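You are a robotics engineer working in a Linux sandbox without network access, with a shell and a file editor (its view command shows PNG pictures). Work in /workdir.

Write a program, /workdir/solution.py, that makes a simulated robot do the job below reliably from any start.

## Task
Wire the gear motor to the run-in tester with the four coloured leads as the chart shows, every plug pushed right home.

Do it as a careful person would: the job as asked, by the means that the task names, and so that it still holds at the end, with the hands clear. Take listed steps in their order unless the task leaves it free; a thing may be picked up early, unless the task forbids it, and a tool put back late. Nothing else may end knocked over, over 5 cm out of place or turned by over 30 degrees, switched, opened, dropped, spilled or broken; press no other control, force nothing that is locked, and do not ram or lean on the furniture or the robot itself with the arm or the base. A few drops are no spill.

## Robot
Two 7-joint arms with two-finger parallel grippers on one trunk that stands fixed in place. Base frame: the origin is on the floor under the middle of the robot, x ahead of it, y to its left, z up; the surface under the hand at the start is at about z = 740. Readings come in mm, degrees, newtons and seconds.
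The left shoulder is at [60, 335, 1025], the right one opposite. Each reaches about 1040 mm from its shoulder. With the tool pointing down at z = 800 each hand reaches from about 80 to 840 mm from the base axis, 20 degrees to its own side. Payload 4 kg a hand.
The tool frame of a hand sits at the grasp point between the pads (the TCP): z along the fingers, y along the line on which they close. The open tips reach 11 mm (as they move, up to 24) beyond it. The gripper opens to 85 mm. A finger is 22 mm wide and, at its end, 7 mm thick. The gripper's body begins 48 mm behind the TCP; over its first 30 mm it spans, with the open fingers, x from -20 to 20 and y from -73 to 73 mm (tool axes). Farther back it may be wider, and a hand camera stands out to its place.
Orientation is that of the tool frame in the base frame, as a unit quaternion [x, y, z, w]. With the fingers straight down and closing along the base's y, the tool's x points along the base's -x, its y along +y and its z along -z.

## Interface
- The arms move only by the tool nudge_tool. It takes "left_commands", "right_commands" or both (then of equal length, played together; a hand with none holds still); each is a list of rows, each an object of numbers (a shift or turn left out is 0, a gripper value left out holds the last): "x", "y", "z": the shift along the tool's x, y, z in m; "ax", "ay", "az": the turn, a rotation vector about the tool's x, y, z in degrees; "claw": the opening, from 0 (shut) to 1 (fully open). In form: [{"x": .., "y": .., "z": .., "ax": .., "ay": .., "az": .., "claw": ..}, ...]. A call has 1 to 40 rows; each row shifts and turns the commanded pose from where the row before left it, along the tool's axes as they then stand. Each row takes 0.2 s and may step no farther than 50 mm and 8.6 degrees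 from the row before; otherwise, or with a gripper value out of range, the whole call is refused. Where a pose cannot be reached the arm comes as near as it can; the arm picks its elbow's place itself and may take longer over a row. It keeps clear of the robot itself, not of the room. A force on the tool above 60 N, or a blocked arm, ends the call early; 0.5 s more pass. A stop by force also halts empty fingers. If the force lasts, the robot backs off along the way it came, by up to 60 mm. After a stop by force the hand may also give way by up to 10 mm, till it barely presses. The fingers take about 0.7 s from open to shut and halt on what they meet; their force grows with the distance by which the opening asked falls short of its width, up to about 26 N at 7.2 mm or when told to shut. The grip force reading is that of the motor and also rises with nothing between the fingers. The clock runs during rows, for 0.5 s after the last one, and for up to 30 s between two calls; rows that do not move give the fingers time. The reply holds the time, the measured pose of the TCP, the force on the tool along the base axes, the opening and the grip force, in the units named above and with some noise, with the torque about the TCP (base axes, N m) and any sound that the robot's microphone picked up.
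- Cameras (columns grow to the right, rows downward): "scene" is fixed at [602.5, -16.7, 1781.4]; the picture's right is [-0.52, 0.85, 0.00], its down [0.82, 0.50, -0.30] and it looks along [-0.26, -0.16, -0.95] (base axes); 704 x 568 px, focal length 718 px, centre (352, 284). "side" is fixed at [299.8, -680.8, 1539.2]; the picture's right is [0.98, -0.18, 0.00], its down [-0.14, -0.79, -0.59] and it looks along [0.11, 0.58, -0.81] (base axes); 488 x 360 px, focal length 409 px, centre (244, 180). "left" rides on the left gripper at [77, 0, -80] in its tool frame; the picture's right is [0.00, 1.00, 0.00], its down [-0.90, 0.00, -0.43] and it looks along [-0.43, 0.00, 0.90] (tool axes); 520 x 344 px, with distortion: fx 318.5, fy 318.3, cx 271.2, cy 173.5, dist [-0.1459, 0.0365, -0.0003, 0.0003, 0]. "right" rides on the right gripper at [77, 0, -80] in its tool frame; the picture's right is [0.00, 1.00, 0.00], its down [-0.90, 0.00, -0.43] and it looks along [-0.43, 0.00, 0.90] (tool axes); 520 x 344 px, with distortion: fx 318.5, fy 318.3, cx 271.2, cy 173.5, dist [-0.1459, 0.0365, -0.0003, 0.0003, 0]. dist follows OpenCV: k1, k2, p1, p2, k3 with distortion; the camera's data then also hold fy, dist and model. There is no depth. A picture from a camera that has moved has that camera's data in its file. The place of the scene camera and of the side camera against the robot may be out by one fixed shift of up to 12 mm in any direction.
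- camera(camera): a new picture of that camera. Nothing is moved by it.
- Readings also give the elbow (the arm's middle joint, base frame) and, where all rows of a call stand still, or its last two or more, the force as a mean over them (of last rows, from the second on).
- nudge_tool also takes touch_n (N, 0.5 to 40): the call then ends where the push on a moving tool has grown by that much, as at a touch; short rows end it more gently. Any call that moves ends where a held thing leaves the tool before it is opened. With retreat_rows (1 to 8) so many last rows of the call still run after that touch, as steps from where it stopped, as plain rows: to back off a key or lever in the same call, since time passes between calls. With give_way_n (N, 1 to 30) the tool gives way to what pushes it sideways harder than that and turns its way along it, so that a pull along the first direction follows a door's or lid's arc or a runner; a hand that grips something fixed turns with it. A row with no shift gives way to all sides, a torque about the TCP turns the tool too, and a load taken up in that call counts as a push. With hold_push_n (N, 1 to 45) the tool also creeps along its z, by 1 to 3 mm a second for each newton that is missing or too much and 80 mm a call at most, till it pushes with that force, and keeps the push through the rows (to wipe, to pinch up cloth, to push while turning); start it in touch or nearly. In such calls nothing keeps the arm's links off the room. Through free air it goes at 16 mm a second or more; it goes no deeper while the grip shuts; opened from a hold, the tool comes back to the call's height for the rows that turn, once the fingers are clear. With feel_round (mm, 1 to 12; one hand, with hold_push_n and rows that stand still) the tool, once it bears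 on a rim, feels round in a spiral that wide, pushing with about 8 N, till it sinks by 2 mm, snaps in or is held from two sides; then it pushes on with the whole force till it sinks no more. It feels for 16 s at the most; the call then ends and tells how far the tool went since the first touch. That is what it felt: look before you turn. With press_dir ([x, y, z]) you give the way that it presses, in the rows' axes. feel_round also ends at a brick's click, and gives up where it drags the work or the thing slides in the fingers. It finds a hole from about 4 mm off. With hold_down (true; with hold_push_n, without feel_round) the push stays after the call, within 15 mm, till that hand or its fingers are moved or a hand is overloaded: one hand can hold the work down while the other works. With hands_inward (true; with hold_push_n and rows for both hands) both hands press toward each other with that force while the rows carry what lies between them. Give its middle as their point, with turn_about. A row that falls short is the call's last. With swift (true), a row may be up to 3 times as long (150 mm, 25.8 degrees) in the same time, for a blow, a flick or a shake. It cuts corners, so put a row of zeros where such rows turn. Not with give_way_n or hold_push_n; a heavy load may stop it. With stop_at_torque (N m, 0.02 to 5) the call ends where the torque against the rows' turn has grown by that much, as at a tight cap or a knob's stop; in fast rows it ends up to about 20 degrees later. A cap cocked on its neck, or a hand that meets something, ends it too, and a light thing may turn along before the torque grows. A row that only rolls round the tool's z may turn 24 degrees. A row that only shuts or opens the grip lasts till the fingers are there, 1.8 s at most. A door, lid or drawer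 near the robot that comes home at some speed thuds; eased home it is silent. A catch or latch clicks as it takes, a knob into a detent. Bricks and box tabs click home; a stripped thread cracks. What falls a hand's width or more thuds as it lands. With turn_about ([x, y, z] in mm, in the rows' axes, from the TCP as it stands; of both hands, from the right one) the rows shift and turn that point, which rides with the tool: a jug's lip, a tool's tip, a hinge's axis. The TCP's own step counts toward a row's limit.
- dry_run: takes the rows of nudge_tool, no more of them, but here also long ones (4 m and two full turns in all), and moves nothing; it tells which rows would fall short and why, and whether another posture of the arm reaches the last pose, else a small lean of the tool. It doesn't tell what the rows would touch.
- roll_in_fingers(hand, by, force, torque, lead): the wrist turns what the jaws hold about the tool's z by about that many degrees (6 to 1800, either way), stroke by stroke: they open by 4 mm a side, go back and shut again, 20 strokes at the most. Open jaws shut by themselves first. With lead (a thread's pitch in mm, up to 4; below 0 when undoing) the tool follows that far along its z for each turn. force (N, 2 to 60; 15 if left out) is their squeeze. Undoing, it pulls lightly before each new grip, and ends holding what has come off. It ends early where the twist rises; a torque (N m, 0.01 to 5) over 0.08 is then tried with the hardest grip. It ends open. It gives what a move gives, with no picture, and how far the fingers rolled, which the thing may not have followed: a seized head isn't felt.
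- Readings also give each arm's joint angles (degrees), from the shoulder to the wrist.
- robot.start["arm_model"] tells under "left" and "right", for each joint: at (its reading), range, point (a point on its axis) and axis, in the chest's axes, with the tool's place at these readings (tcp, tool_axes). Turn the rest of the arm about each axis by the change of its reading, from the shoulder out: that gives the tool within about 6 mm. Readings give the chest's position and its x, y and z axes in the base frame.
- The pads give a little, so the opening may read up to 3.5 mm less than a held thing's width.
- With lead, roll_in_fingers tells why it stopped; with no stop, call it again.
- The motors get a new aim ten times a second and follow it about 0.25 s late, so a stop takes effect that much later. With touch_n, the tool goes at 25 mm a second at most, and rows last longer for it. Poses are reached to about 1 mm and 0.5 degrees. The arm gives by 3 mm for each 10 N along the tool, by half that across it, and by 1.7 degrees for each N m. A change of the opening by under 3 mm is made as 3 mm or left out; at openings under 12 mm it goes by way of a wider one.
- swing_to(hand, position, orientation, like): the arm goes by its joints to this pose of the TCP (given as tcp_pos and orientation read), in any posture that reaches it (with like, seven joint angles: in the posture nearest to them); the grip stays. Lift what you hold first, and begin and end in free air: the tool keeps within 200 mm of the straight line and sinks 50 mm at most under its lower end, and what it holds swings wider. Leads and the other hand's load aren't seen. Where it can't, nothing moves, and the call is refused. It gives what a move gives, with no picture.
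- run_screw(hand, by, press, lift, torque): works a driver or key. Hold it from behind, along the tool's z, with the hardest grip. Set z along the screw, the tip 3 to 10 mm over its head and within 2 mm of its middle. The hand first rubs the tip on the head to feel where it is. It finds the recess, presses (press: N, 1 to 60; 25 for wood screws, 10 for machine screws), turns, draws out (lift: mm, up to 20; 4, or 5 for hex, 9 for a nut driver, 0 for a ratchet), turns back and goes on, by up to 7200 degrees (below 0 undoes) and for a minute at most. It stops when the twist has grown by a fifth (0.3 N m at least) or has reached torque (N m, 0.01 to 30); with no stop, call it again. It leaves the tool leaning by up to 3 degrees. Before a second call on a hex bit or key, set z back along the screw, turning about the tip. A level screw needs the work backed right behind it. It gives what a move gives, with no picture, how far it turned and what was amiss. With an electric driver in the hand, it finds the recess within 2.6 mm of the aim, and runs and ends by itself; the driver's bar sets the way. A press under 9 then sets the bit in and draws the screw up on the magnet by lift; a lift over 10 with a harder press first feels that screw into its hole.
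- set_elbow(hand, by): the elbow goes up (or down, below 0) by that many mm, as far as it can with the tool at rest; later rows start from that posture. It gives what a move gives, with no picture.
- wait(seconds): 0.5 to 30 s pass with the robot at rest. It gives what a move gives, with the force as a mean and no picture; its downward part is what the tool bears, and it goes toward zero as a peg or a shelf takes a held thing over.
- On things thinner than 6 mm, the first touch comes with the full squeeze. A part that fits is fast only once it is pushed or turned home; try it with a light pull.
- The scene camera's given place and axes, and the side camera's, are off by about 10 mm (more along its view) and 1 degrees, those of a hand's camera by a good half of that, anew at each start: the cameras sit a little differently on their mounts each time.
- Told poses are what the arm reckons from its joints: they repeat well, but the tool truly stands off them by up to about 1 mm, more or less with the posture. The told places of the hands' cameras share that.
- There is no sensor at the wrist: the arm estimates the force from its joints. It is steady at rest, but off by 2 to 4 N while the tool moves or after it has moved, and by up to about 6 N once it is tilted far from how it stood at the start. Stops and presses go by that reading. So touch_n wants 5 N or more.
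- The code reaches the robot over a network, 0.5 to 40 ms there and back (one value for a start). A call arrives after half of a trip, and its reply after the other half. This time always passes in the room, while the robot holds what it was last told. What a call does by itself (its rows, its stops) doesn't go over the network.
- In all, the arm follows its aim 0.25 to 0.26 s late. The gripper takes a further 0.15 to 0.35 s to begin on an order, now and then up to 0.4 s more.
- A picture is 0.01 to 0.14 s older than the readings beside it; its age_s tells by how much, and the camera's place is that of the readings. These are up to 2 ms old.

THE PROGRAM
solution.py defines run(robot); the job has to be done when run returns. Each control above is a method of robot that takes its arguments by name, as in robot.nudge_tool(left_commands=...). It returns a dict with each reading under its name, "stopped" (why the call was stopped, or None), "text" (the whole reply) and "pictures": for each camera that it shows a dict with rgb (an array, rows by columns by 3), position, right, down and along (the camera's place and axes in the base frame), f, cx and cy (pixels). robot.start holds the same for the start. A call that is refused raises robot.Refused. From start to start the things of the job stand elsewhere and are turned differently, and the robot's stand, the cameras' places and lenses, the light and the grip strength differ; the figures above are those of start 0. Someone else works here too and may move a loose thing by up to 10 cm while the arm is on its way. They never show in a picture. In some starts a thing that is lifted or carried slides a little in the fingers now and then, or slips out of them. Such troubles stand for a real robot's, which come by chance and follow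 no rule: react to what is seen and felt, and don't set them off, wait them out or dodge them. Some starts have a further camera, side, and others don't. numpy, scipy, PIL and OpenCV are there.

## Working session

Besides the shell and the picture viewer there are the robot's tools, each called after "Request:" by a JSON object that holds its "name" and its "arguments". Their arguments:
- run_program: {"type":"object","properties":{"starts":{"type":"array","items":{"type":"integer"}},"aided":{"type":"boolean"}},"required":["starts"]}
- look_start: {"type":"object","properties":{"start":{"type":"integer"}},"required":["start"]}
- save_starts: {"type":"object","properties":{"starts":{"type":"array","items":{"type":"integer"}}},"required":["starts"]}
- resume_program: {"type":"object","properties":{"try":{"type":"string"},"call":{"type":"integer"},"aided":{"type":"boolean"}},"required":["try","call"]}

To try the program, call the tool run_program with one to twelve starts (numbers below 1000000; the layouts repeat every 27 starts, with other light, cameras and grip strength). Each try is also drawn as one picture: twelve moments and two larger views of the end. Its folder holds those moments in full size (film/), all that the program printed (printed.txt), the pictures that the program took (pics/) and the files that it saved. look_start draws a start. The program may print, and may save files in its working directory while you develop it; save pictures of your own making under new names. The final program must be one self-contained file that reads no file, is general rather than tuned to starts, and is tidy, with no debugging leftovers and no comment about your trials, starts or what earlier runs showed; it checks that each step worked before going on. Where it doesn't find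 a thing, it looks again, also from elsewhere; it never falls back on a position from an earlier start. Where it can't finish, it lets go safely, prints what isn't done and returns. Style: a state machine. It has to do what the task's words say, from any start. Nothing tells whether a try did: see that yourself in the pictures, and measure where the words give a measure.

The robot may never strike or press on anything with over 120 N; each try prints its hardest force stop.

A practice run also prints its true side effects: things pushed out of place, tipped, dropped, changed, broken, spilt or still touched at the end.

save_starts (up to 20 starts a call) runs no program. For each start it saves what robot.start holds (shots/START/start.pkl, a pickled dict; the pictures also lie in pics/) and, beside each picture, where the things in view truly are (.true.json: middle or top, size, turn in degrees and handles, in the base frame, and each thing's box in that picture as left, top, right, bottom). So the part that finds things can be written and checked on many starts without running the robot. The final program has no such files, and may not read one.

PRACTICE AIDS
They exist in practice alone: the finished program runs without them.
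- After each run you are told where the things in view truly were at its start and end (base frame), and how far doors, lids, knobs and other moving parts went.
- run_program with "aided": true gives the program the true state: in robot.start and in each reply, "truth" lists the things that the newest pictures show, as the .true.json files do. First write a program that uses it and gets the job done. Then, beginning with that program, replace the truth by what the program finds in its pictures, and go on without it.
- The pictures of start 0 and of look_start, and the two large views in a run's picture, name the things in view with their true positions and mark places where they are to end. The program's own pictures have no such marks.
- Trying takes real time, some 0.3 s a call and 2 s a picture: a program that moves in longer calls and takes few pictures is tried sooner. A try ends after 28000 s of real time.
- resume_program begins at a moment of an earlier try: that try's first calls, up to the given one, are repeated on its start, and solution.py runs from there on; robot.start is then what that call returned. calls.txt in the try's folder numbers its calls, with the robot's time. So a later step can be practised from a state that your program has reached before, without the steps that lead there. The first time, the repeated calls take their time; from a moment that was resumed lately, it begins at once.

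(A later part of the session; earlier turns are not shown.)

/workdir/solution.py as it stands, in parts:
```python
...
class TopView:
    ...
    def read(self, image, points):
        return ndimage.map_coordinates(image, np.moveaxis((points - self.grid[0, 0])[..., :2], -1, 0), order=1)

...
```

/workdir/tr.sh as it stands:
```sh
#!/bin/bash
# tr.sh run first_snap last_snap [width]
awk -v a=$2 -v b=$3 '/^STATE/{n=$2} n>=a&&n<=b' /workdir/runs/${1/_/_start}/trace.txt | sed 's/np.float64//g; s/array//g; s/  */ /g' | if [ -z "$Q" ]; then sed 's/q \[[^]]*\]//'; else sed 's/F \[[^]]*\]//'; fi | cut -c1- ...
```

View /workdir/runs/042_start244/film.png

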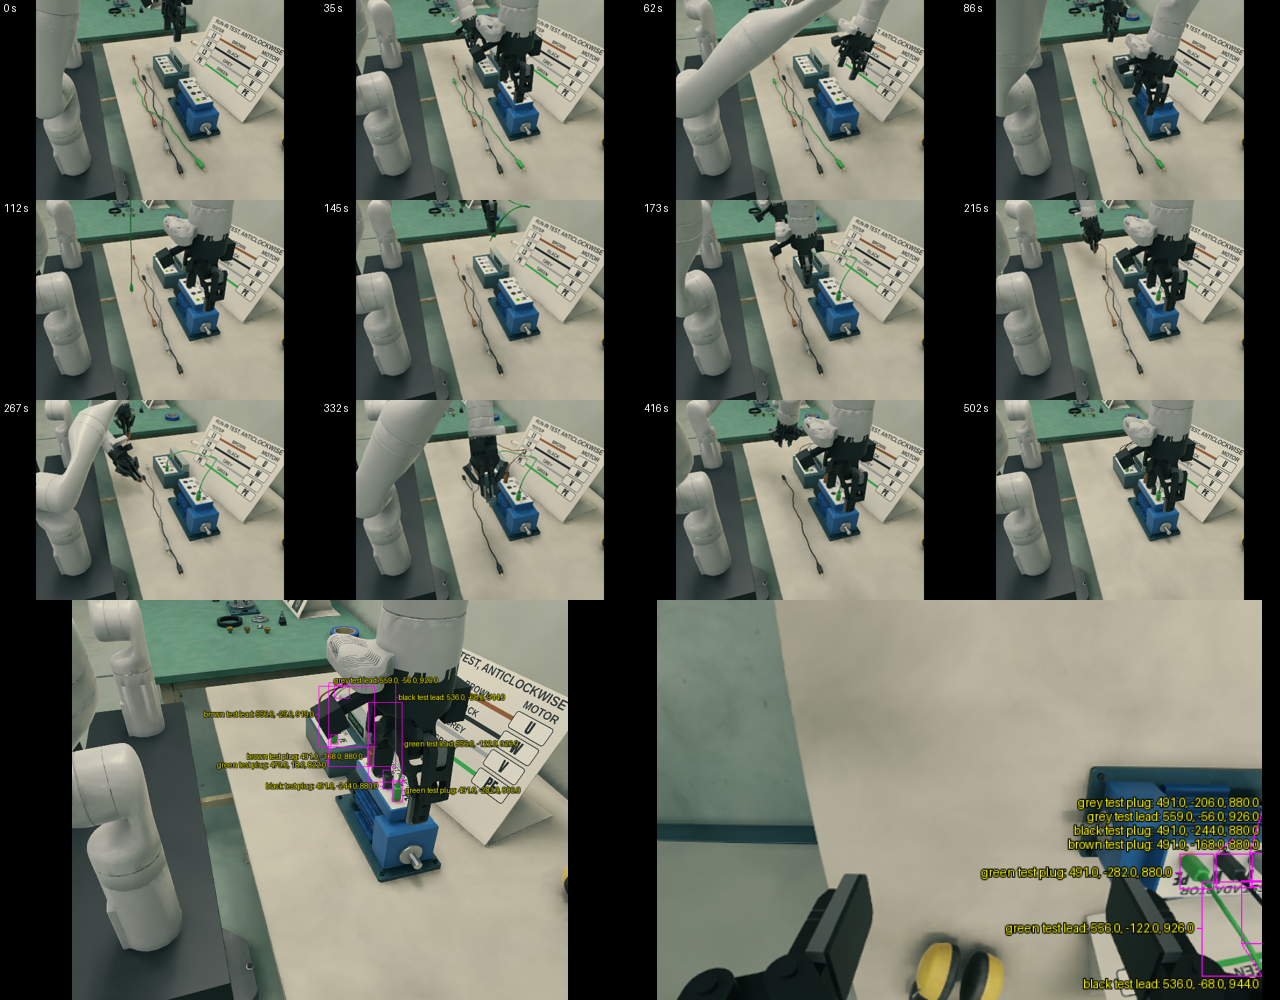

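```bash
cd /workdir && ./tr.sh 041_236 0 0 >/dev/null 2>&1; ./tr.sh 042_241 32 37 | cut -c1-260
```

```text
STATE 32 find_holes 363.7 grey
 pic 61 l
 measure_grip (([11.1, 0.5, 48. ]), (55.3))
 socket [0. 0.2 0. ]
 mv l 365.1 [460.8 105.9 862.7] 180 -35 err 0.7 0.3  F [-2. 0.6 -0.6] g 14.0 
 mv l 368.8 [460.8 105.9 847.7] 180 -35 err 1.1 0.4  F [-0.7 0.2 1.9] g 14.0 
 depth_in 8.8
 depth_in 8.8
 pic 62 r
 measure_grip (([ 7.6, -0.8, 49.1]), (55.4))
 socket [-0.8 0.6 0. ]
 mv r 370.4 [ 470.2 -152.7 920.1] 180 -35 err 1.1 0.6  F [ 1.4 -2.4 1.5] g 14.0 
 mv r 373.6 [ 470.1 -152.9 905.1] 181 -35 err 9.2 0.6  F [-1.2 -1.4 2.7] g 14.0 stopped in row 13 (right hand): touch's li !!! 
 depth_in 0.7
 feel_round (376.9, Pose(point=([ 466.7, -152.5, 904.6]), azimuth=(179.27520653040278), tilt=(-36.72494266338903)), 'stopped in row 3 (right hand): it sank and bears agai
 depth_in 9.7
STATE 33 push_home 376.9 grey
 depth_in 8.8
 mv l 379.6 [458.2 107.9 832. ] 180 -35 err 9.8 1.2  F [-2.6 0.1 15.6] g 14.0 HEARD snap
 depth_in 15.6
 mv l 381.0 [461.2 103.7 851. ] 180 -36 err 9.4 0.9  F [-2.3 0.5 0.2] g 14.0 
 depth_in 9.7
 mv r 383.7 [ 464.1 -154.6 888.8] 179 -37 err 13.6 1.8  F [-1.7 -4. 26.1] g 14.0 !!! 
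 depth_in 11.4
 mv r 385.0 [ 465.5 -153.3 900.1] 179 -39 err 1.9 0.2  F [ 0. -3.6 26.7] g 14.0 
 depth_in 11.6
 mv r 386.4 [ 465.4 -153.4 899.9] 179 -39 err 1.9 0.5  F [-0.6 -4.3 30.6] g 14.0 
 depth_in 11.6
 mv r 388.1 [ 468.3 -150.5 918.6] 179 -39 err 16.7 1.7  F [ 3.2 -3. 1.7] g 14.0 !!! 
 set_jaws (22.0, [22.7, 22.7], '')
 mv l 390.6 [425.3 105.8 866.8] 180 -35 err 1.7 0.3  F [-1. 0.7 -2.2] g 22.7 
 mv r 390.6 [ 431.8 -152.2 927.2] 179 -37 err 1.1 0.4  F [ 1.8 -2.8 -0.2] g 22.7 
STATE 34 inspect 390.6 grey
 pic 63 l
 pic 64 r
 bare_panel 0.0
 bare_pin 0.003
STATE 35 take_again 390.6 grey
 mv l 392.6 [374. 106.1 970.4] 180 -10 err 0.7 0.3  F [-0.9 -1.3 -1.4] g 22.7 
 mv r 392.6 [ 387.5 -154.1 970.4] 180 -10 err 0.7 0.4  F [ 1.8 -1.1 2.5] g 22.7 
 mv l 394.3 [426.2 106.4 868.7] 180 -35 err 0.4 0.5  F [-1.1 0.6 -1.8] g 22.7 
 mv l 396.9 [461.2 106.2 843.7] 180 -35 err 0.7 0.2  F [-2.6 1.8 -2.6] g 22.7 
 set_jaws (0, [14.0], '')
 mv r 400.1 [ 439.8 -154.3 927.2] 180 -35 err 1.3 0.5  F [ 0.6 -1.8 0.9] g 22.7 
 mv r 402.6 [ 474.8 -154.2 902.2] 180 -35 err 0.8 0.3  F [ 0.5 -2.6 1.2] g 22.7 
 set_jaws (0, [14.0], '')
STATE 36 push_home 404.0 grey
 depth_in 13.1
 mv l 406.3 [458.7 109.3 831.2] 180 -35 err 12.8 1.2  F [-3.3 0.6 18.2] g 14.0 !!! 
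 depth_in 12.9
 mv l 407.6 [459.9 106.5 841.4] 180 -36 err 2.0 0.4  F [-4.7 0.3 22.2] g 14.0 
 depth_in 12.9
 mv l 409.0 [459.8 106.6 841.3] 180 -37 err 2.0 0.2  F [-4.2 -0.3 24.9] g 14.0 
 depth_in 12.9
 mv l 410.7 [462.7 101.7 859.2] 180 -37 err 16.2 1.6  F [-0.8 1.8 -1.5] g 14.0 !!! 
 depth_in 12.4
 mv r 413.0 [ 472.6 -156. 889.7] 180 -35 err 8.9 1.0  F [ 0.9 -1.8 17.3] g 14.0 HEARD snap
 depth_in 16.7
 mv r 414.2 [ 476.2 -152. 906.7] 180 -36 err 8.5 0.9  F [ 0.7 -2.4 4.2] g 14.0 
 set_jaws (22.0, [22.7, 21.6], '')
 mv l 416.6 [426. 105.7 868.6] 180 -35 err 0.7 0.4  F [-0.1 -0.2 -2. ] g 22.7 
 mv r 416.6 [ 439.8 -154.3 923.6] 180 -35 err 0.4 0.2  F [ 0.9 -1.1 -0.1] g 21.6 
STATE 37 inspect 416.6 grey
 pic 65 l
 pic 66 r
```

```bash
cd /workdir && cat src/20_view.py src/30_sockets.py src/35_bench.py src/40_colour.py src/42_chart.py
```

```text
# ---------------------------------------------------------------- pictures

class View:
    """A hand camera's picture together with the model of that camera."""

    def __init__(self, picture, tool_point, mount):
        self.rgb = picture['rgb'].astype(np.float32)
        self.focal = np.array([picture['f'], picture.get('fy', picture['f'])], float)
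        self.centre = np.array([picture['cx'], picture['cy']], float) - 0.5
        self.dist = np.array(picture.get('dist', np.zeros(5)), float)
        axes = np.array([picture['right'], picture['down'], picture['along']], float).T
        self.told_position = np.array(picture['position'], float)
        self.told_axes = Rotation.from_matrix(axes).as_matrix()
        self.tool_point, self.tool_axes = tool_point, self.told_axes @ CAMERA_AXES_IN_TOOL.T
        self.remount(mount)

    def remount(self, mount):
        """Correct the told camera pose by a shift and a turn in its own axes."""
        self.position = self.told_position + self.told_axes @ mount[:3]
        self.axes = self.told_axes @ Rotation.from_rotvec(mount[3:], degrees=True).as_matrix()

    def from_tool(self, points):
        return self.tool_point + np.asarray(points, float) @ self.tool_axes.T

    def to_tool(self, points):
        return (np.asarray(points, float) - self.tool_point) @ self.tool_axes

    def project(self, points):
        q = (np.asarray(points, float) - self.position) @ self.axes
        depth = np.maximum(q[..., 2], 1e-3)
        x, y = q[..., 0] / depth, q[..., 1] / depth
        k1, k2, p1, p2, k3 = self.dist
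        r2 = np.minimum(x * x + y * y, 2.0)
        gain = 1 + r2 * (k1 + r2 * (k2 + r2 * k3))
        u = x * gain + 2 * p1 * x * y + p2 * (r2 + 2 * x * x)
        v = y * gain + p1 * (r2 + 2 * y * y) + 2 * p2 * x * y
        return np.stack([u, v], -1) * self.focal + self.centre

    def rays(self, pixels):
        pixels = np.asarray(pixels, float)
        bent = ((pixels - self.centre) / self.focal).reshape(-1, 1, 2)
        flat = cv2.undistortPointsIter(bent, np.eye(3), self.dist, None, None, (3, 30, 1e-9)).reshape(pixels.shape)
        return unit(np.concatenate([flat, np.ones_like(flat[..., :1])], -1) @ self.axes.T)

    def on_level(self, pixels, z):
        rays = self.rays(pixels)
        return self.position + rays * (z - self.position[2]) / np.minimum(rays[..., 2:], -1e-3)

    def sees(self, points, margin=1):
        pixels = self.project(points)
        size = np.array(self.rgb.shape[1::-1])
        return np.all((pixels >= margin) & (pixels <= size - 1 - margin), -1)

    def sample(self, points, image=None):
        """The picture's values at a two-dimensional array of points."""
        pixels = np.clip(self.project(points), -1e4, 1e4).astype(np.float32)
        return cv2.remap(self.rgb if image is None else image, pixels, None, cv2.INTER_LINEAR,
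                         borderMode=cv2.BORDER_REPLICATE)


# ---------------------------------------------------------------- sockets

def find_socket_rows(view):
    """The rows of four sockets in a picture, as rough places, the green earth socket last."""
    z = TABLE_Z + np.mean(list(PANEL_HEIGHT.values()))
    middle = view.on_level(view.centre, z)
    span = min(400.0, 1.3 * np.linalg.norm(view.position - middle))
    step = span / 450
    grid = level_grid(middle - span, middle + span, z, step)
    top = cv2.GaussianBlur(view.sample(grid), (0, 0), 0.8)
    blue = top[..., 2]
    size = int(34 / step) | 1
    paper = cv2.morphologyEx(blue, cv2.MORPH_CLOSE, np.ones((size, size), np.uint8))
    dark = ((blue < 0.68 * paper) & view.sees(grid)).astype(np.uint8)
    discs = []
    for outline in cv2.findContours(dark, cv2.RETR_CCOMP, cv2.CHAIN_APPROX_NONE)[0]:
        area = -cv2.contourArea(outline, True) * step ** 2
        (col, row), radius = cv2.minEnclosingCircle(outline)
        if not 70 < area < 900 or area < 0.74 * np.pi * (radius * step) ** 2:
            continue
        colour = cv2.getRectSubPix(top, (int(1.4 * radius),) * 2, (col, row)).mean((0, 1))
        discs.append((grid[0, 0] + [row * step, col * step, 0], radius * step, colour[1] / (colour[2] + 5)))
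    rows = []
    for (earth, radius, greenness), (first, _, _) in itertools.permutations(discs, 2):
        pitch = np.linalg.norm(first - earth) / 3
        if greenness < 1.4 or not 3.4 < pitch / radius < 5.4:
            continue
        row = np.linspace(first, earth, 4)
        if all(min(np.linalg.norm(disc[0] - place) for disc in discs) < 0.07 * pitch for place in row[1:3]):
            rows.append(view.position + (row - view.position) * SOCKET_PITCH / pitch)
    return rows


def measure_socket(view, place):
    """The middle of a socket's disc, on the level of the rough place; None where its rim doesn't show."""
    angles = np.linspace(0, 2 * np.pi, 60, endpoint=False)
    spokes = np.stack([np.cos(angles), np.sin(angles), 0 * angles], -1)
    radii = np.arange(4.6, 12.5, 0.1)
    place = np.array(place, float)
    for _ in range(4):
        points = place + spokes[:, None] * radii[:, None]
        if not view.sees(points).all():
            return None
        profiles = ndimage.gaussian_filter1d(view.sample(points)[..., 2], 2, axis=1)
        disc, paper = np.median(profiles[:, :12]), np.percentile(profiles[:, -20:], 70, axis=1)
        bright = profiles > ((disc + paper) / 2)[:, None]
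        good = (paper > 1.4 * disc + 5) & (paper > 0.7 * np.median(paper)) & ~bright[:, 0]
        if good.sum() < 30:
            return None
        rim, model = radii[bright.argmax(1)][good], np.c_[spokes[good, :2], np.ones(good.sum())]
        fit = least_squares(lambda p: model @ p - rim, [0, 0, SOCKET_RADIUS], loss='cauchy', f_scale=0.15)
        place[:2] += fit.x[:2]
    round_enough = (np.abs(fit.fun) < 0.4).sum() >= 30 and abs(fit.x[2] - SOCKET_RADIUS) < 1.2
    return place if round_enough else None


def socket_row(middle, turn):
    return np.asarray(middle) + np.outer([-1.5, -0.5, 0.5, 1.5], heading(turn)) * SOCKET_PITCH


def calibrate(sightings, rough_row):
    """The socket row, the camera's mounting error and the misfit in pixels, from views of that row."""
    def misfit(p):
        errors = [p[4:7] * 0.03, p[7:] * 0.4]
        for view, pixels in sightings:
            view.remount(p[4:])
            errors.append((view.project(socket_row(p[:3], p[3])) - pixels).ravel())
        return np.concatenate(errors)

    guess = np.r_[rough_row.mean(0), azimuth_of(rough_row[3] - rough_row[0]), np.zeros(6)]
    fit = least_squares(misfit, guess, loss='soft_l1', f_scale=0.5)
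    return socket_row(fit.x[:3], fit.x[3]), fit.x[4:], np.sqrt(np.mean(fit.fun[6:] ** 2))


# ---------------------------------------------------------------- the two units

class Unit:
    """The tester or the motor: its row of sockets, their labels and the boxes that it fills."""

    def __init__(self, kind, sockets, labels):
        self.sockets, self.labels = sockets, labels
        self.middle = sockets.mean(0)
        left = unit(sockets[0] - sockets[-1])
        self.axes = np.array([np.cross(left, UP), left, UP]).T
        self.foot = self.middle - UP * PANEL_HEIGHT[kind]
        self.boxes = np.array(UNIT_BOXES[kind], float).reshape(-1, 3, 2)

    def distance(self, points):
        """How far each point is from the unit."""
        local = ((np.asarray(points) - self.foot) @ self.axes)[..., None, :]
        outside = np.maximum(np.maximum(self.boxes[..., 0] - local, local - self.boxes[..., 1]), 0)
        return np.linalg.norm(outside, axis=-1).min(-1)

    def corners(self):
        return [self.foot + np.array(list(itertools.product(*box))) @ self.axes.T for box in self.boxes]


def finger_outlines(opening):
    """Corners of two solids, in the tool's frame, that enclose the fingers."""
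    half, tip = opening / 2, FINGER_TIP - 13 * (opening / FULL_OPENING) ** 2
    sections = (tip, half - 1, half + 9), (tip - 38, half - 2, half + 14), (tip - 60, half - 25, min(half + 40, 75))
    corners = [(x, y, z) for x in (-12, 12) for z, inner, outer in sections for y in (inner, outer)]
    return [np.array(corners) * [1, side, 1] for side in (1, -1)]


def open_area(view, opening, units):
    """The pixels that show neither a finger nor a unit."""
    mask = np.ones(view.rgb.shape[:2], np.float32)
    for corners in [view.from_tool(outline) for outline in finger_outlines(opening)] + \
                   [corners for each in units for corners in each.corners()]:
        shares = np.linspace(0, 1, 9)[:, None, None, None]
        points = (corners[:, None] * shares + corners * (1 - shares)).reshape(-1, 3)
        points = points[(points - view.position) @ view.axes[:, 2] > 15]
        if len(points):
            pixels = np.clip(view.project(points), -3000, 3000).round().astype(np.int32)
            cv2.fillConvexPoly(mask, cv2.convexHull(pixels), 0)
    return mask


# ---------------------------------------------------------------- colours

def tints(log_rgb):
    """Lightness, red against green, and blue against yellow."""
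    red, green, blue = np.moveaxis(log_rgb, -1, 0)
    return np.stack([(red + green + blue) / 3, red - green, blue - (red + green) / 2], -1)


def tints_against_bench(view, usable, on_bench):
    """Each pixel's tints less those of the bare bench around it, and where the bench is bare."""
    def follow(guess, limits):
        bare = (np.all(np.abs(cv2.blur(image - guess, (3, 3))) < limits, -1) * usable).astype(np.float32)[..., None]
        weight = cv2.GaussianBlur(bare, (0, 0), 12)[..., None]
        return (cv2.GaussianBlur(image * bare, (0, 0), 12) + 0.01 * guess) / (weight + 0.01), bare[..., 0]

    image = tints(np.log(cv2.GaussianBlur(view.rgb, (0, 0), 0.6) + 10))
    seen = view.sees(on_bench) & (view.sample(on_bench, usable) > 0.5)
    usual = np.median(view.sample(on_bench, image)[seen] if seen.any() else image[usable > 0], 0)
    rough, _ = follow(usual, [0.45, 0.07, 0.09])
    broad = cv2.resize(ndimage.median_filter(rough[4::8, 4::8], (13, 13, 1)), image.shape[1::-1])
    bench, bare = follow(broad, [0.25, 0.05, 0.035])
    return image - bench, bare


def hull_of_large_parts(mask):
    parts, count = ndimage.label(cv2.erode(mask, np.ones((3, 3), np.uint8)))
    large = np.flatnonzero(np.bincount(parts.ravel())[1:] > 0.015 * mask.size) + 1
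    hull = np.zeros_like(mask)
    if len(large):
        cv2.fillConvexPoly(hull, cv2.convexHull(np.argwhere(np.isin(parts, large))[:, ::-1].astype(np.int32)), 1)
    return hull


def ramp(values, low, high):
    return np.clip((values - low) / (high - low), 0, 1)


def colour_maps(image):
    """How much each pixel of tints against the bench looks like each lead, and like a gilt pin."""
    light, red, blue = np.moveaxis(image, -1, 0)
    green = ramp(-red - 1.5 * np.maximum(blue, 0), 0.12, 0.32)
    cool = ramp(blue, 0.025, 0.075)
    return {'green': green,
            'brown': ramp(red + 0.25 * blue, 0.04, 0.16),
            'black': ramp(-light, 0.35, 0.7) * ramp(blue, -0.03, 0.03) * (1 - green),
            'grey': cool * ramp(ndimage.minimum_filter(light, 3), -0.65, -0.4),
            'cool': cool,
            'pin': ramp(-blue - 1.5 * np.abs(red), 0.03, 0.16)}


# ---------------------------------------------------------------- the chart

def lettering(view, points):
    """The dark letters on a patch of paper, centred and brought to one size, as a unit vector."""
    grey = view.sample(points).mean(-1)
    ink = np.clip(0.85 - grey / np.percentile(grey, 85), 1e-6, None)
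    moments = cv2.moments(ink)
    steps = np.linspace(-2.4, 2.4, 24)
    rows, columns = (moments[first] / moments['m00'] + np.sqrt(moments[second] / moments['m00']) * steps
                     for first, second in (('m01', 'mu02'), ('m10', 'mu20')))
    letters = ndimage.map_coordinates(ink, np.meshgrid(rows, columns, indexing='ij'), order=1)
    letters = cv2.GaussianBlur(letters, (0, 0), 1)
    return unit((letters - letters.mean()).ravel())


def socket_labels(view, sockets):
    """The lettering behind each socket of a row."""
    left = unit(sockets[0] - sockets[-1])
    behind, aside = np.meshgrid(np.arange(32, 11, -0.5), np.arange(13, -13.1, -0.5), indexing='ij')
    return np.array([lettering(view, socket + behind[..., None] * np.cross(left, UP) + aside[..., None] * left)
                     for socket in sockets])


def on_sheet(middle, left, up):
    """Points of a sheet that faces the robot and leans back a little."""
    return middle + np.stack([0.3 * up, left, up], -1)


def find_bars(view, middle):
    """The long, evenly coloured bars on a sheet near a place: their two ends and their tints, top first."""
    grid = on_sheet(middle, *np.meshgrid(np.arange(420, -420, -1.0), np.arange(140, -140, -1.0)))
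    sheet = cv2.GaussianBlur(view.sample(grid), (0, 0), 0.8) + 10
    shade = sheet / cv2.blur(cv2.morphologyEx(sheet, cv2.MORPH_CLOSE, np.ones((25, 25), np.uint8)), (15, 15))
    ink = cv2.morphologyEx((1 - shade.min(-1)) * view.sees(grid, 3), cv2.MORPH_OPEN, np.ones((4, 17), np.uint8))
    parts = ndimage.label(ink > 0.14)[0]
    bars = []
    for part, (_, span) in enumerate(ndimage.find_objects(parts), 1):
        if not 120 < span.stop - span.start < 300:
            continue
        columns = np.arange(span.start, span.stop)
        weights = np.where(parts[:, span] == part, ink[:, span], 0) ** 4
        heights = np.arange(len(ink)) @ weights / weights.sum(0)
        line = least_squares(lambda p: np.polyval(p, columns) - heights, [0, np.median(heights)], loss='soft_l1').x
        rows = np.clip(np.polyval(line, columns).round().astype(int), 0, len(ink) - 1)
        along = tints(np.log(shade[rows, columns]))[8:-8]
        if along[:, 0].std() < 0.08:
            bars.append((grid[rows[[0, -1]], columns[[0, -1]]], np.median(along, 0)))
    return sorted(bars, key=lambda bar: -bar[0][:, 2].mean())


def sockets_named(view, middle, ends, share, labels):
    """The socket that each box of one column of the chart names; None if the boxes don't match the labels."""
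    on_chart = np.array([(end, row) for row in range(4) for end in (0, 1)], float)
    to_sheet = cv2.findHomography(on_chart, ends.reshape(-1, 3)[:, 1:])[0]
    if to_sheet is None:
        return None
    boxes = []
    for row in range(4):
        box = np.stack(np.meshgrid(share + np.linspace(-0.13, 0.13, 60), row + np.linspace(-0.33, 0.33, 40)), -1)
        left, up = np.moveaxis(cv2.perspectiveTransform(box, to_sheet) - middle[1:], -1, 0)
        boxes.append(lettering(view, on_sheet(middle, left, up)))
    likeness = np.array(boxes) @ labels.T
    second, best = sorted(itertools.permutations(range(4)), key=lambda order: likeness[range(4), order].sum())[-2:]
    margin = (likeness[range(4), best] - likeness[range(4), second]).sum()
    return best if likeness[range(4), best].min() > 0.88 and margin > 0.03 else None


def read_wiring(view, middle, labels):
    """For each colour the numbers of its sockets on the tester and on the motor; None if the chart isn't legible."""
    for bars in itertools.combinations(find_bars(view, middle)[:8], 4):
        ends, hues = (np.array(column) for column in zip(*bars))
        green, *plain, brown = hues[:, 1].argsort()
        black, grey = sorted(plain, key=lambda row: hues[row, 0])
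        columns = [sockets_named(view, middle, ends, share, known) for share, known in zip((-0.195, 1.195), labels)]
        if all(columns):
            return {colour: [column[row] for column in columns]
                    for colour, row in zip(COLOURS, (brown, black, grey, green))}
    return None
```

```bash
cd /workdir && cat src/45_leads.py
```

```text
# ---------------------------------------------------------------- leads on the bench

@dataclass
class Plug:
    """A plug that lies on the bench; the azimuth is the way its pin points."""
    middle: np.ndarray
    azimuth: float
    fit: float = 1.0

    def at(self, along, across=0.0):
        return (self.middle + np.multiply.outer(along, heading(self.azimuth))
                + np.multiply.outer(across, heading(self.azimuth + 90)))

    def distance(self, other):
        return np.linalg.norm(self.middle - other.middle)

    def turned(self, yaw):
        """The plug once jaws that are turned against it have shut on it."""
        pivot = self.at(GRIP_ALONG + 0.06 * abs(yaw))
        return Plug(pivot - heading(self.azimuth + yaw) * GRIP_ALONG, self.azimuth + yaw)

    def outline(self):
        return self.at(*patch(BODY_REAR, BODY_FRONT, -7, 7))

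    def covers(self, points, rear, front, half_width):
        """Which points lie in a rectangle about the plug's axis."""
        along, across = ((points - self.middle) @ heading(self.azimuth + turn) for turn in (0, 90))
        return (along > rear) & (along < front) & (np.abs(across) < half_width)


@dataclass
class Lead:
    colour: str
    plugs: list
    cable: np.ndarray

    def line(self):
        """The middle line from the front of one plug's body to the front of the other's."""
        along = np.arange(BODY_FRONT, -PLUG_HALF, -1)
        return np.vstack([self.plugs[0].at(along), self.cable] + [plug.at(along[::-1]) for plug in self.plugs[1:]])


def patch(rear, front, right, left):
    along, across = np.meshgrid(np.linspace(rear, front, int((front - rear) / 1.5) + 2),
                                np.linspace(right, left, int((left - right) / 1.5) + 2))
    return np.array([along.ravel(), across.ravel()])


PLUG_PARTS = {'body': patch(BODY_REAR + 0.5, BODY_FRONT - 0.5, -6, 6),
              'boot': patch(-PLUG_HALF, BODY_REAR - 1, -2, 2),
              'pin': patch(BODY_FRONT + 4, PLUG_HALF - 1, -1, 1),
              'around': np.hstack([patch(BODY_REAR, BODY_FRONT + 6, 9, 11), patch(BODY_REAR, BODY_FRONT + 6, -11, -9),
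                                   patch(BODY_FRONT + 2, BODY_FRONT + 7, -8, 8),
                                   patch(-PLUG_HALF, BODY_REAR - 4, 6, 9), patch(-PLUG_HALF, BODY_REAR - 4, -9, -6)])}


class TopView:
    """A stretch of the bench from above, a pixel to the millimetre, put together from pictures."""

    def __init__(self, shots, units, low, high, z):
        self.grid = level_grid(low, high, z, 1.0)
        before_units = level_grid(units[0].foot - [200, 800, 0], units[0].foot + [0, 500, 0], z, 4.0)
        total, weights = 0.0, 0.0
        for view, opening in shots:
            usable = open_area(view, opening, units)
            image, bare = tints_against_bench(view, usable, before_units)
            usable *= hull_of_large_parts(bare)
            nearness = (200 / np.linalg.norm(self.grid - view.position, axis=-1)) ** 10
            weight = view.sample(self.grid, cv2.blur(usable, (3, 3))) ** 8 * view.sees(self.grid) * nearness
            total, weights = total + view.sample(self.grid, image) * weight[..., None], weights + weight
        self.bench = weights > 1e-9
        self.tints = total / (weights[..., None] + 1e-10)
        self.maps = colour_maps(self.tints)
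        self.smooth = {name: cv2.GaussianBlur(image, (0, 0), 1.0) for name, image in self.maps.items()}

    def read(self, image, points):
        return ndimage.map_coordinates(image, np.moveaxis((points - self.grid[0, 0])[..., :2], -1, 0), order=1)

    def cell(self, point):
        return tuple(np.clip(np.round(point - self.grid[0, 0])[:2].astype(int), 0, np.array(self.bench.shape) - 1))

    def likeness(self, plug, hue):
        body, boot, around = (self.share(plug, part, hue) for part in ('body', 'boot', 'around'))
        return (body - around + 0.25 * boot + 0.5 * self.share(plug, 'pin', 'pin')) / 1.75

    def share(self, plug, part, hue):
        return self.read(self.smooth[hue], plug.at(*PLUG_PARTS[part])).mean(-1)

    def shade(self, plug):
        """Black or grey, allowing for glare on a black body; None where one lies across the other."""
        dark, middling = np.percentile(self.read(self.tints[..., 0], plug.at(*PLUG_PARTS['body'])), [15, 50])
        return 'grey' if dark > -0.55 else 'black' if middling < -0.25 else None

    def fitted(self, guess, hue):
        def moved(p, fit=0.0):
            return Plug(guess.middle + [p[0], p[1], 0], guess.azimuth + 3 * p[2], fit)

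        simplex = np.r_[np.zeros((1, 3)), 2 * np.eye(3)]
        best = minimize(lambda p: -self.likeness(moved(p), hue), np.zeros(3), method='Nelder-Mead',
                        options={'initial_simplex': simplex, 'xatol': 0.05, 'fatol': 1e-4})
        return moved(best.x, -best.fun)

    def plugs(self, colour):
        """The plugs of a colour, best fit first."""
        hue = 'cool' if colour in ('black', 'grey') else colour
        thick = (cv2.blur(self.maps[hue], (9, 9)) > 0.65) & (cv2.blur(self.maps[hue], (45, 45)) < 0.55)
        seeds, found = self.grid[::2, ::2][thick[::2, ::2]], []
        scores = np.array([self.likeness(Plug(seeds[:, None], azimuth), hue) for azimuth in range(0, 360, 12)])
        while (scores > 0.4).any():
            turn, seed = np.unravel_index(scores.argmax(), scores.shape)
            guess = Plug(seeds[seed], 12.0 * turn)
            scores[:, guess.covers(seeds, -PLUG_HALF, PLUG_HALF, PLUG_RADIUS + 2)] = 0
            plug = self.fitted(guess, hue)
            if (plug.fit > LEAST_FIT and self.share(plug, 'pin', 'pin') > 0.15
                    and (hue != 'cool' or self.shade(plug) == colour)
                    and all(plug.distance(other) > 12 for other in found)):
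                found.append(plug)
        return sorted(found, key=lambda plug: -plug.fit)

    def trace(self, colour, start, end=None):
        """The middle line of a cable between two points, or as far as it shows, in steps of a millimetre."""
        cost = (0.03 + (1 - self.smooth[colour]) ** 2).ravel()
        cells = np.arange(cost.size).reshape(self.bench.shape)
        links = [(cells[:, :-1], cells[:, 1:], 1.0), (cells[:-1], cells[1:], 1.0),
                 (cells[:-1, :-1], cells[1:, 1:], 1.41), (cells[:-1, 1:], cells[1:, :-1], 1.41)]
        first, second, length = (np.concatenate([np.broadcast_to(link[k], link[0].shape).ravel() for link in links])
                                 for k in range(3))
        graph = coo_matrix(((cost[first] + cost[second]) * length, (first, second)), (cost.size,) * 2)
        effort, before = dijkstra(graph, directed=False, indices=cells[self.cell(start)], return_predecessors=True)
        points = self.grid.reshape(-1, 3)
        path = [np.argmax(np.linalg.norm(points - start, axis=1) - effort) if end is None else cells[self.cell(end)]]
        while before[path[-1]] >= 0:
            path.append(before[path[-1]])
        line = ndimage.gaussian_filter1d(points[path[::-1]], 2.5, axis=0, mode='nearest')
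        run = np.r_[0, np.cumsum(np.linalg.norm(np.diff(line, axis=0), axis=1))]
        return np.stack([np.interp(np.arange(run[-1] + 1), run, axis) for axis in line.T], -1)

    def lead(self, colour):
        """The lead of a colour with those of its plugs that show; None if neither does."""
        plugs = self.plugs(colour)[:2]
        return Lead(colour, plugs, self.trace(colour, *(plug.at(-PLUG_HALF) for plug in plugs))) if plugs else None

    def clutter(self, plug):
        """Points of the cables and of the plug bodies that lie near a plug."""
        taken = (np.max([self.maps[hue] for hue in ('brown', 'green', 'cool')], 0) > 0.6).astype(np.uint8)
        taken[plug.covers(self.grid, -60, PLUG_HALF + 3, PLUG_RADIUS + 2)] = 0
        discs = (cv2.getStructuringElement(cv2.MORPH_ELLIPSE, (size, size)) for size in (3, 12))
        cables, bodies = (cv2.morphologyEx(taken, cv2.MORPH_OPEN, disc) for disc in discs)
        return self.grid[cables > 0], self.grid[bodies > 0]

    def buried(self, lead, others):
        """Which steps of a lead's line have one of the other leads lying on top."""
        line = lead.line()
        under = np.zeros(len(line), bool)
        for other in others:
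            crossings, count = ndimage.label(cKDTree(other.line()).query(line)[0] < 2.0)
            own_tints, other_tints = (np.median(self.tints_at(each.cable), 0) for each in (lead, other))
            for crossing in range(1, count + 1):
                seen = self.tints_at(line[crossings == crossing]).mean(0)
                under[crossings == crossing] |= np.linalg.norm(seen - other_tints) < np.linalg.norm(seen - own_tints)
        return under

    def tints_at(self, points):
        return np.stack([self.read(self.tints[..., k], points) for k in range(3)], -1) * [1, 2, 3]
```

```bash
cd /workdir && cat src/*.py > solution.py && python3 -c "
import ast;s=open('solution.py').read();ast.parse(s)
import solution; print('ok',len(s.splitlines()))
print([ (n,n%27) for n in (100013,204071,351005,412897,500018,612349,733331,808080,910001,999983,31415,27182)])
"; grep -n "open(\|pickle\|truth\|print(" solution.py; python3 -m pyflakes solution.py 2>/dev/null; tail -c 200 solution.py | cat -A | tail -3; cp solution.py tmp/final_v1.py; md5sum solution.py
```

```text
ok 1537
[(100013, 5), (204071, 5), (351005, 5), (412897, 13), (500018, 5), (612349, 16), (733331, 11), (808080, 24), (910001, 20), (999983, 11), (31415, 14), (27182, 20)]
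1278:        print('Trouble:', trouble)
1325:            print(f"Not done: these leads were not seen to be home at both ends: {', '.join(undone)}.")
1327:            print('All four leads are wired as the chart shows.')
            state = job.recover(state, trouble)$
        except robot.Refused as refusal:$
            state = job.recover(state, Trouble(f'the robot refused a call ({refusal})'))$
a1d13ae59fb20d2c0f54c5191c6d098a  solution.py
```

```bash
python3 -c "
import random
random.seed(7)
L=list(range(27)); random.shuffle(L)
first=[5,8,10]+[l for l in L if l not in (5,8,10)]
print([27*random.randrange(20,37000)+l for l in first]); print(first)"
```

```text
[702437, 88271, 391726, 82953, 985548, 236176, 512998, 742190, 255789, 957284, 208972, 546385, 991923, 320343, 182894, 332964, 659481, 172951, 969754, 111629, 106005, 364976, 878933, 941383, 757154, 556401, 824395]
[5, 8, 10, 9, 21, 7, 25, 14, 18, 26, 19, 13, 24, 15, 23, 0, 6, 16, 22, 11, 3, 17, 2, 1, 20, 12, 4]
```

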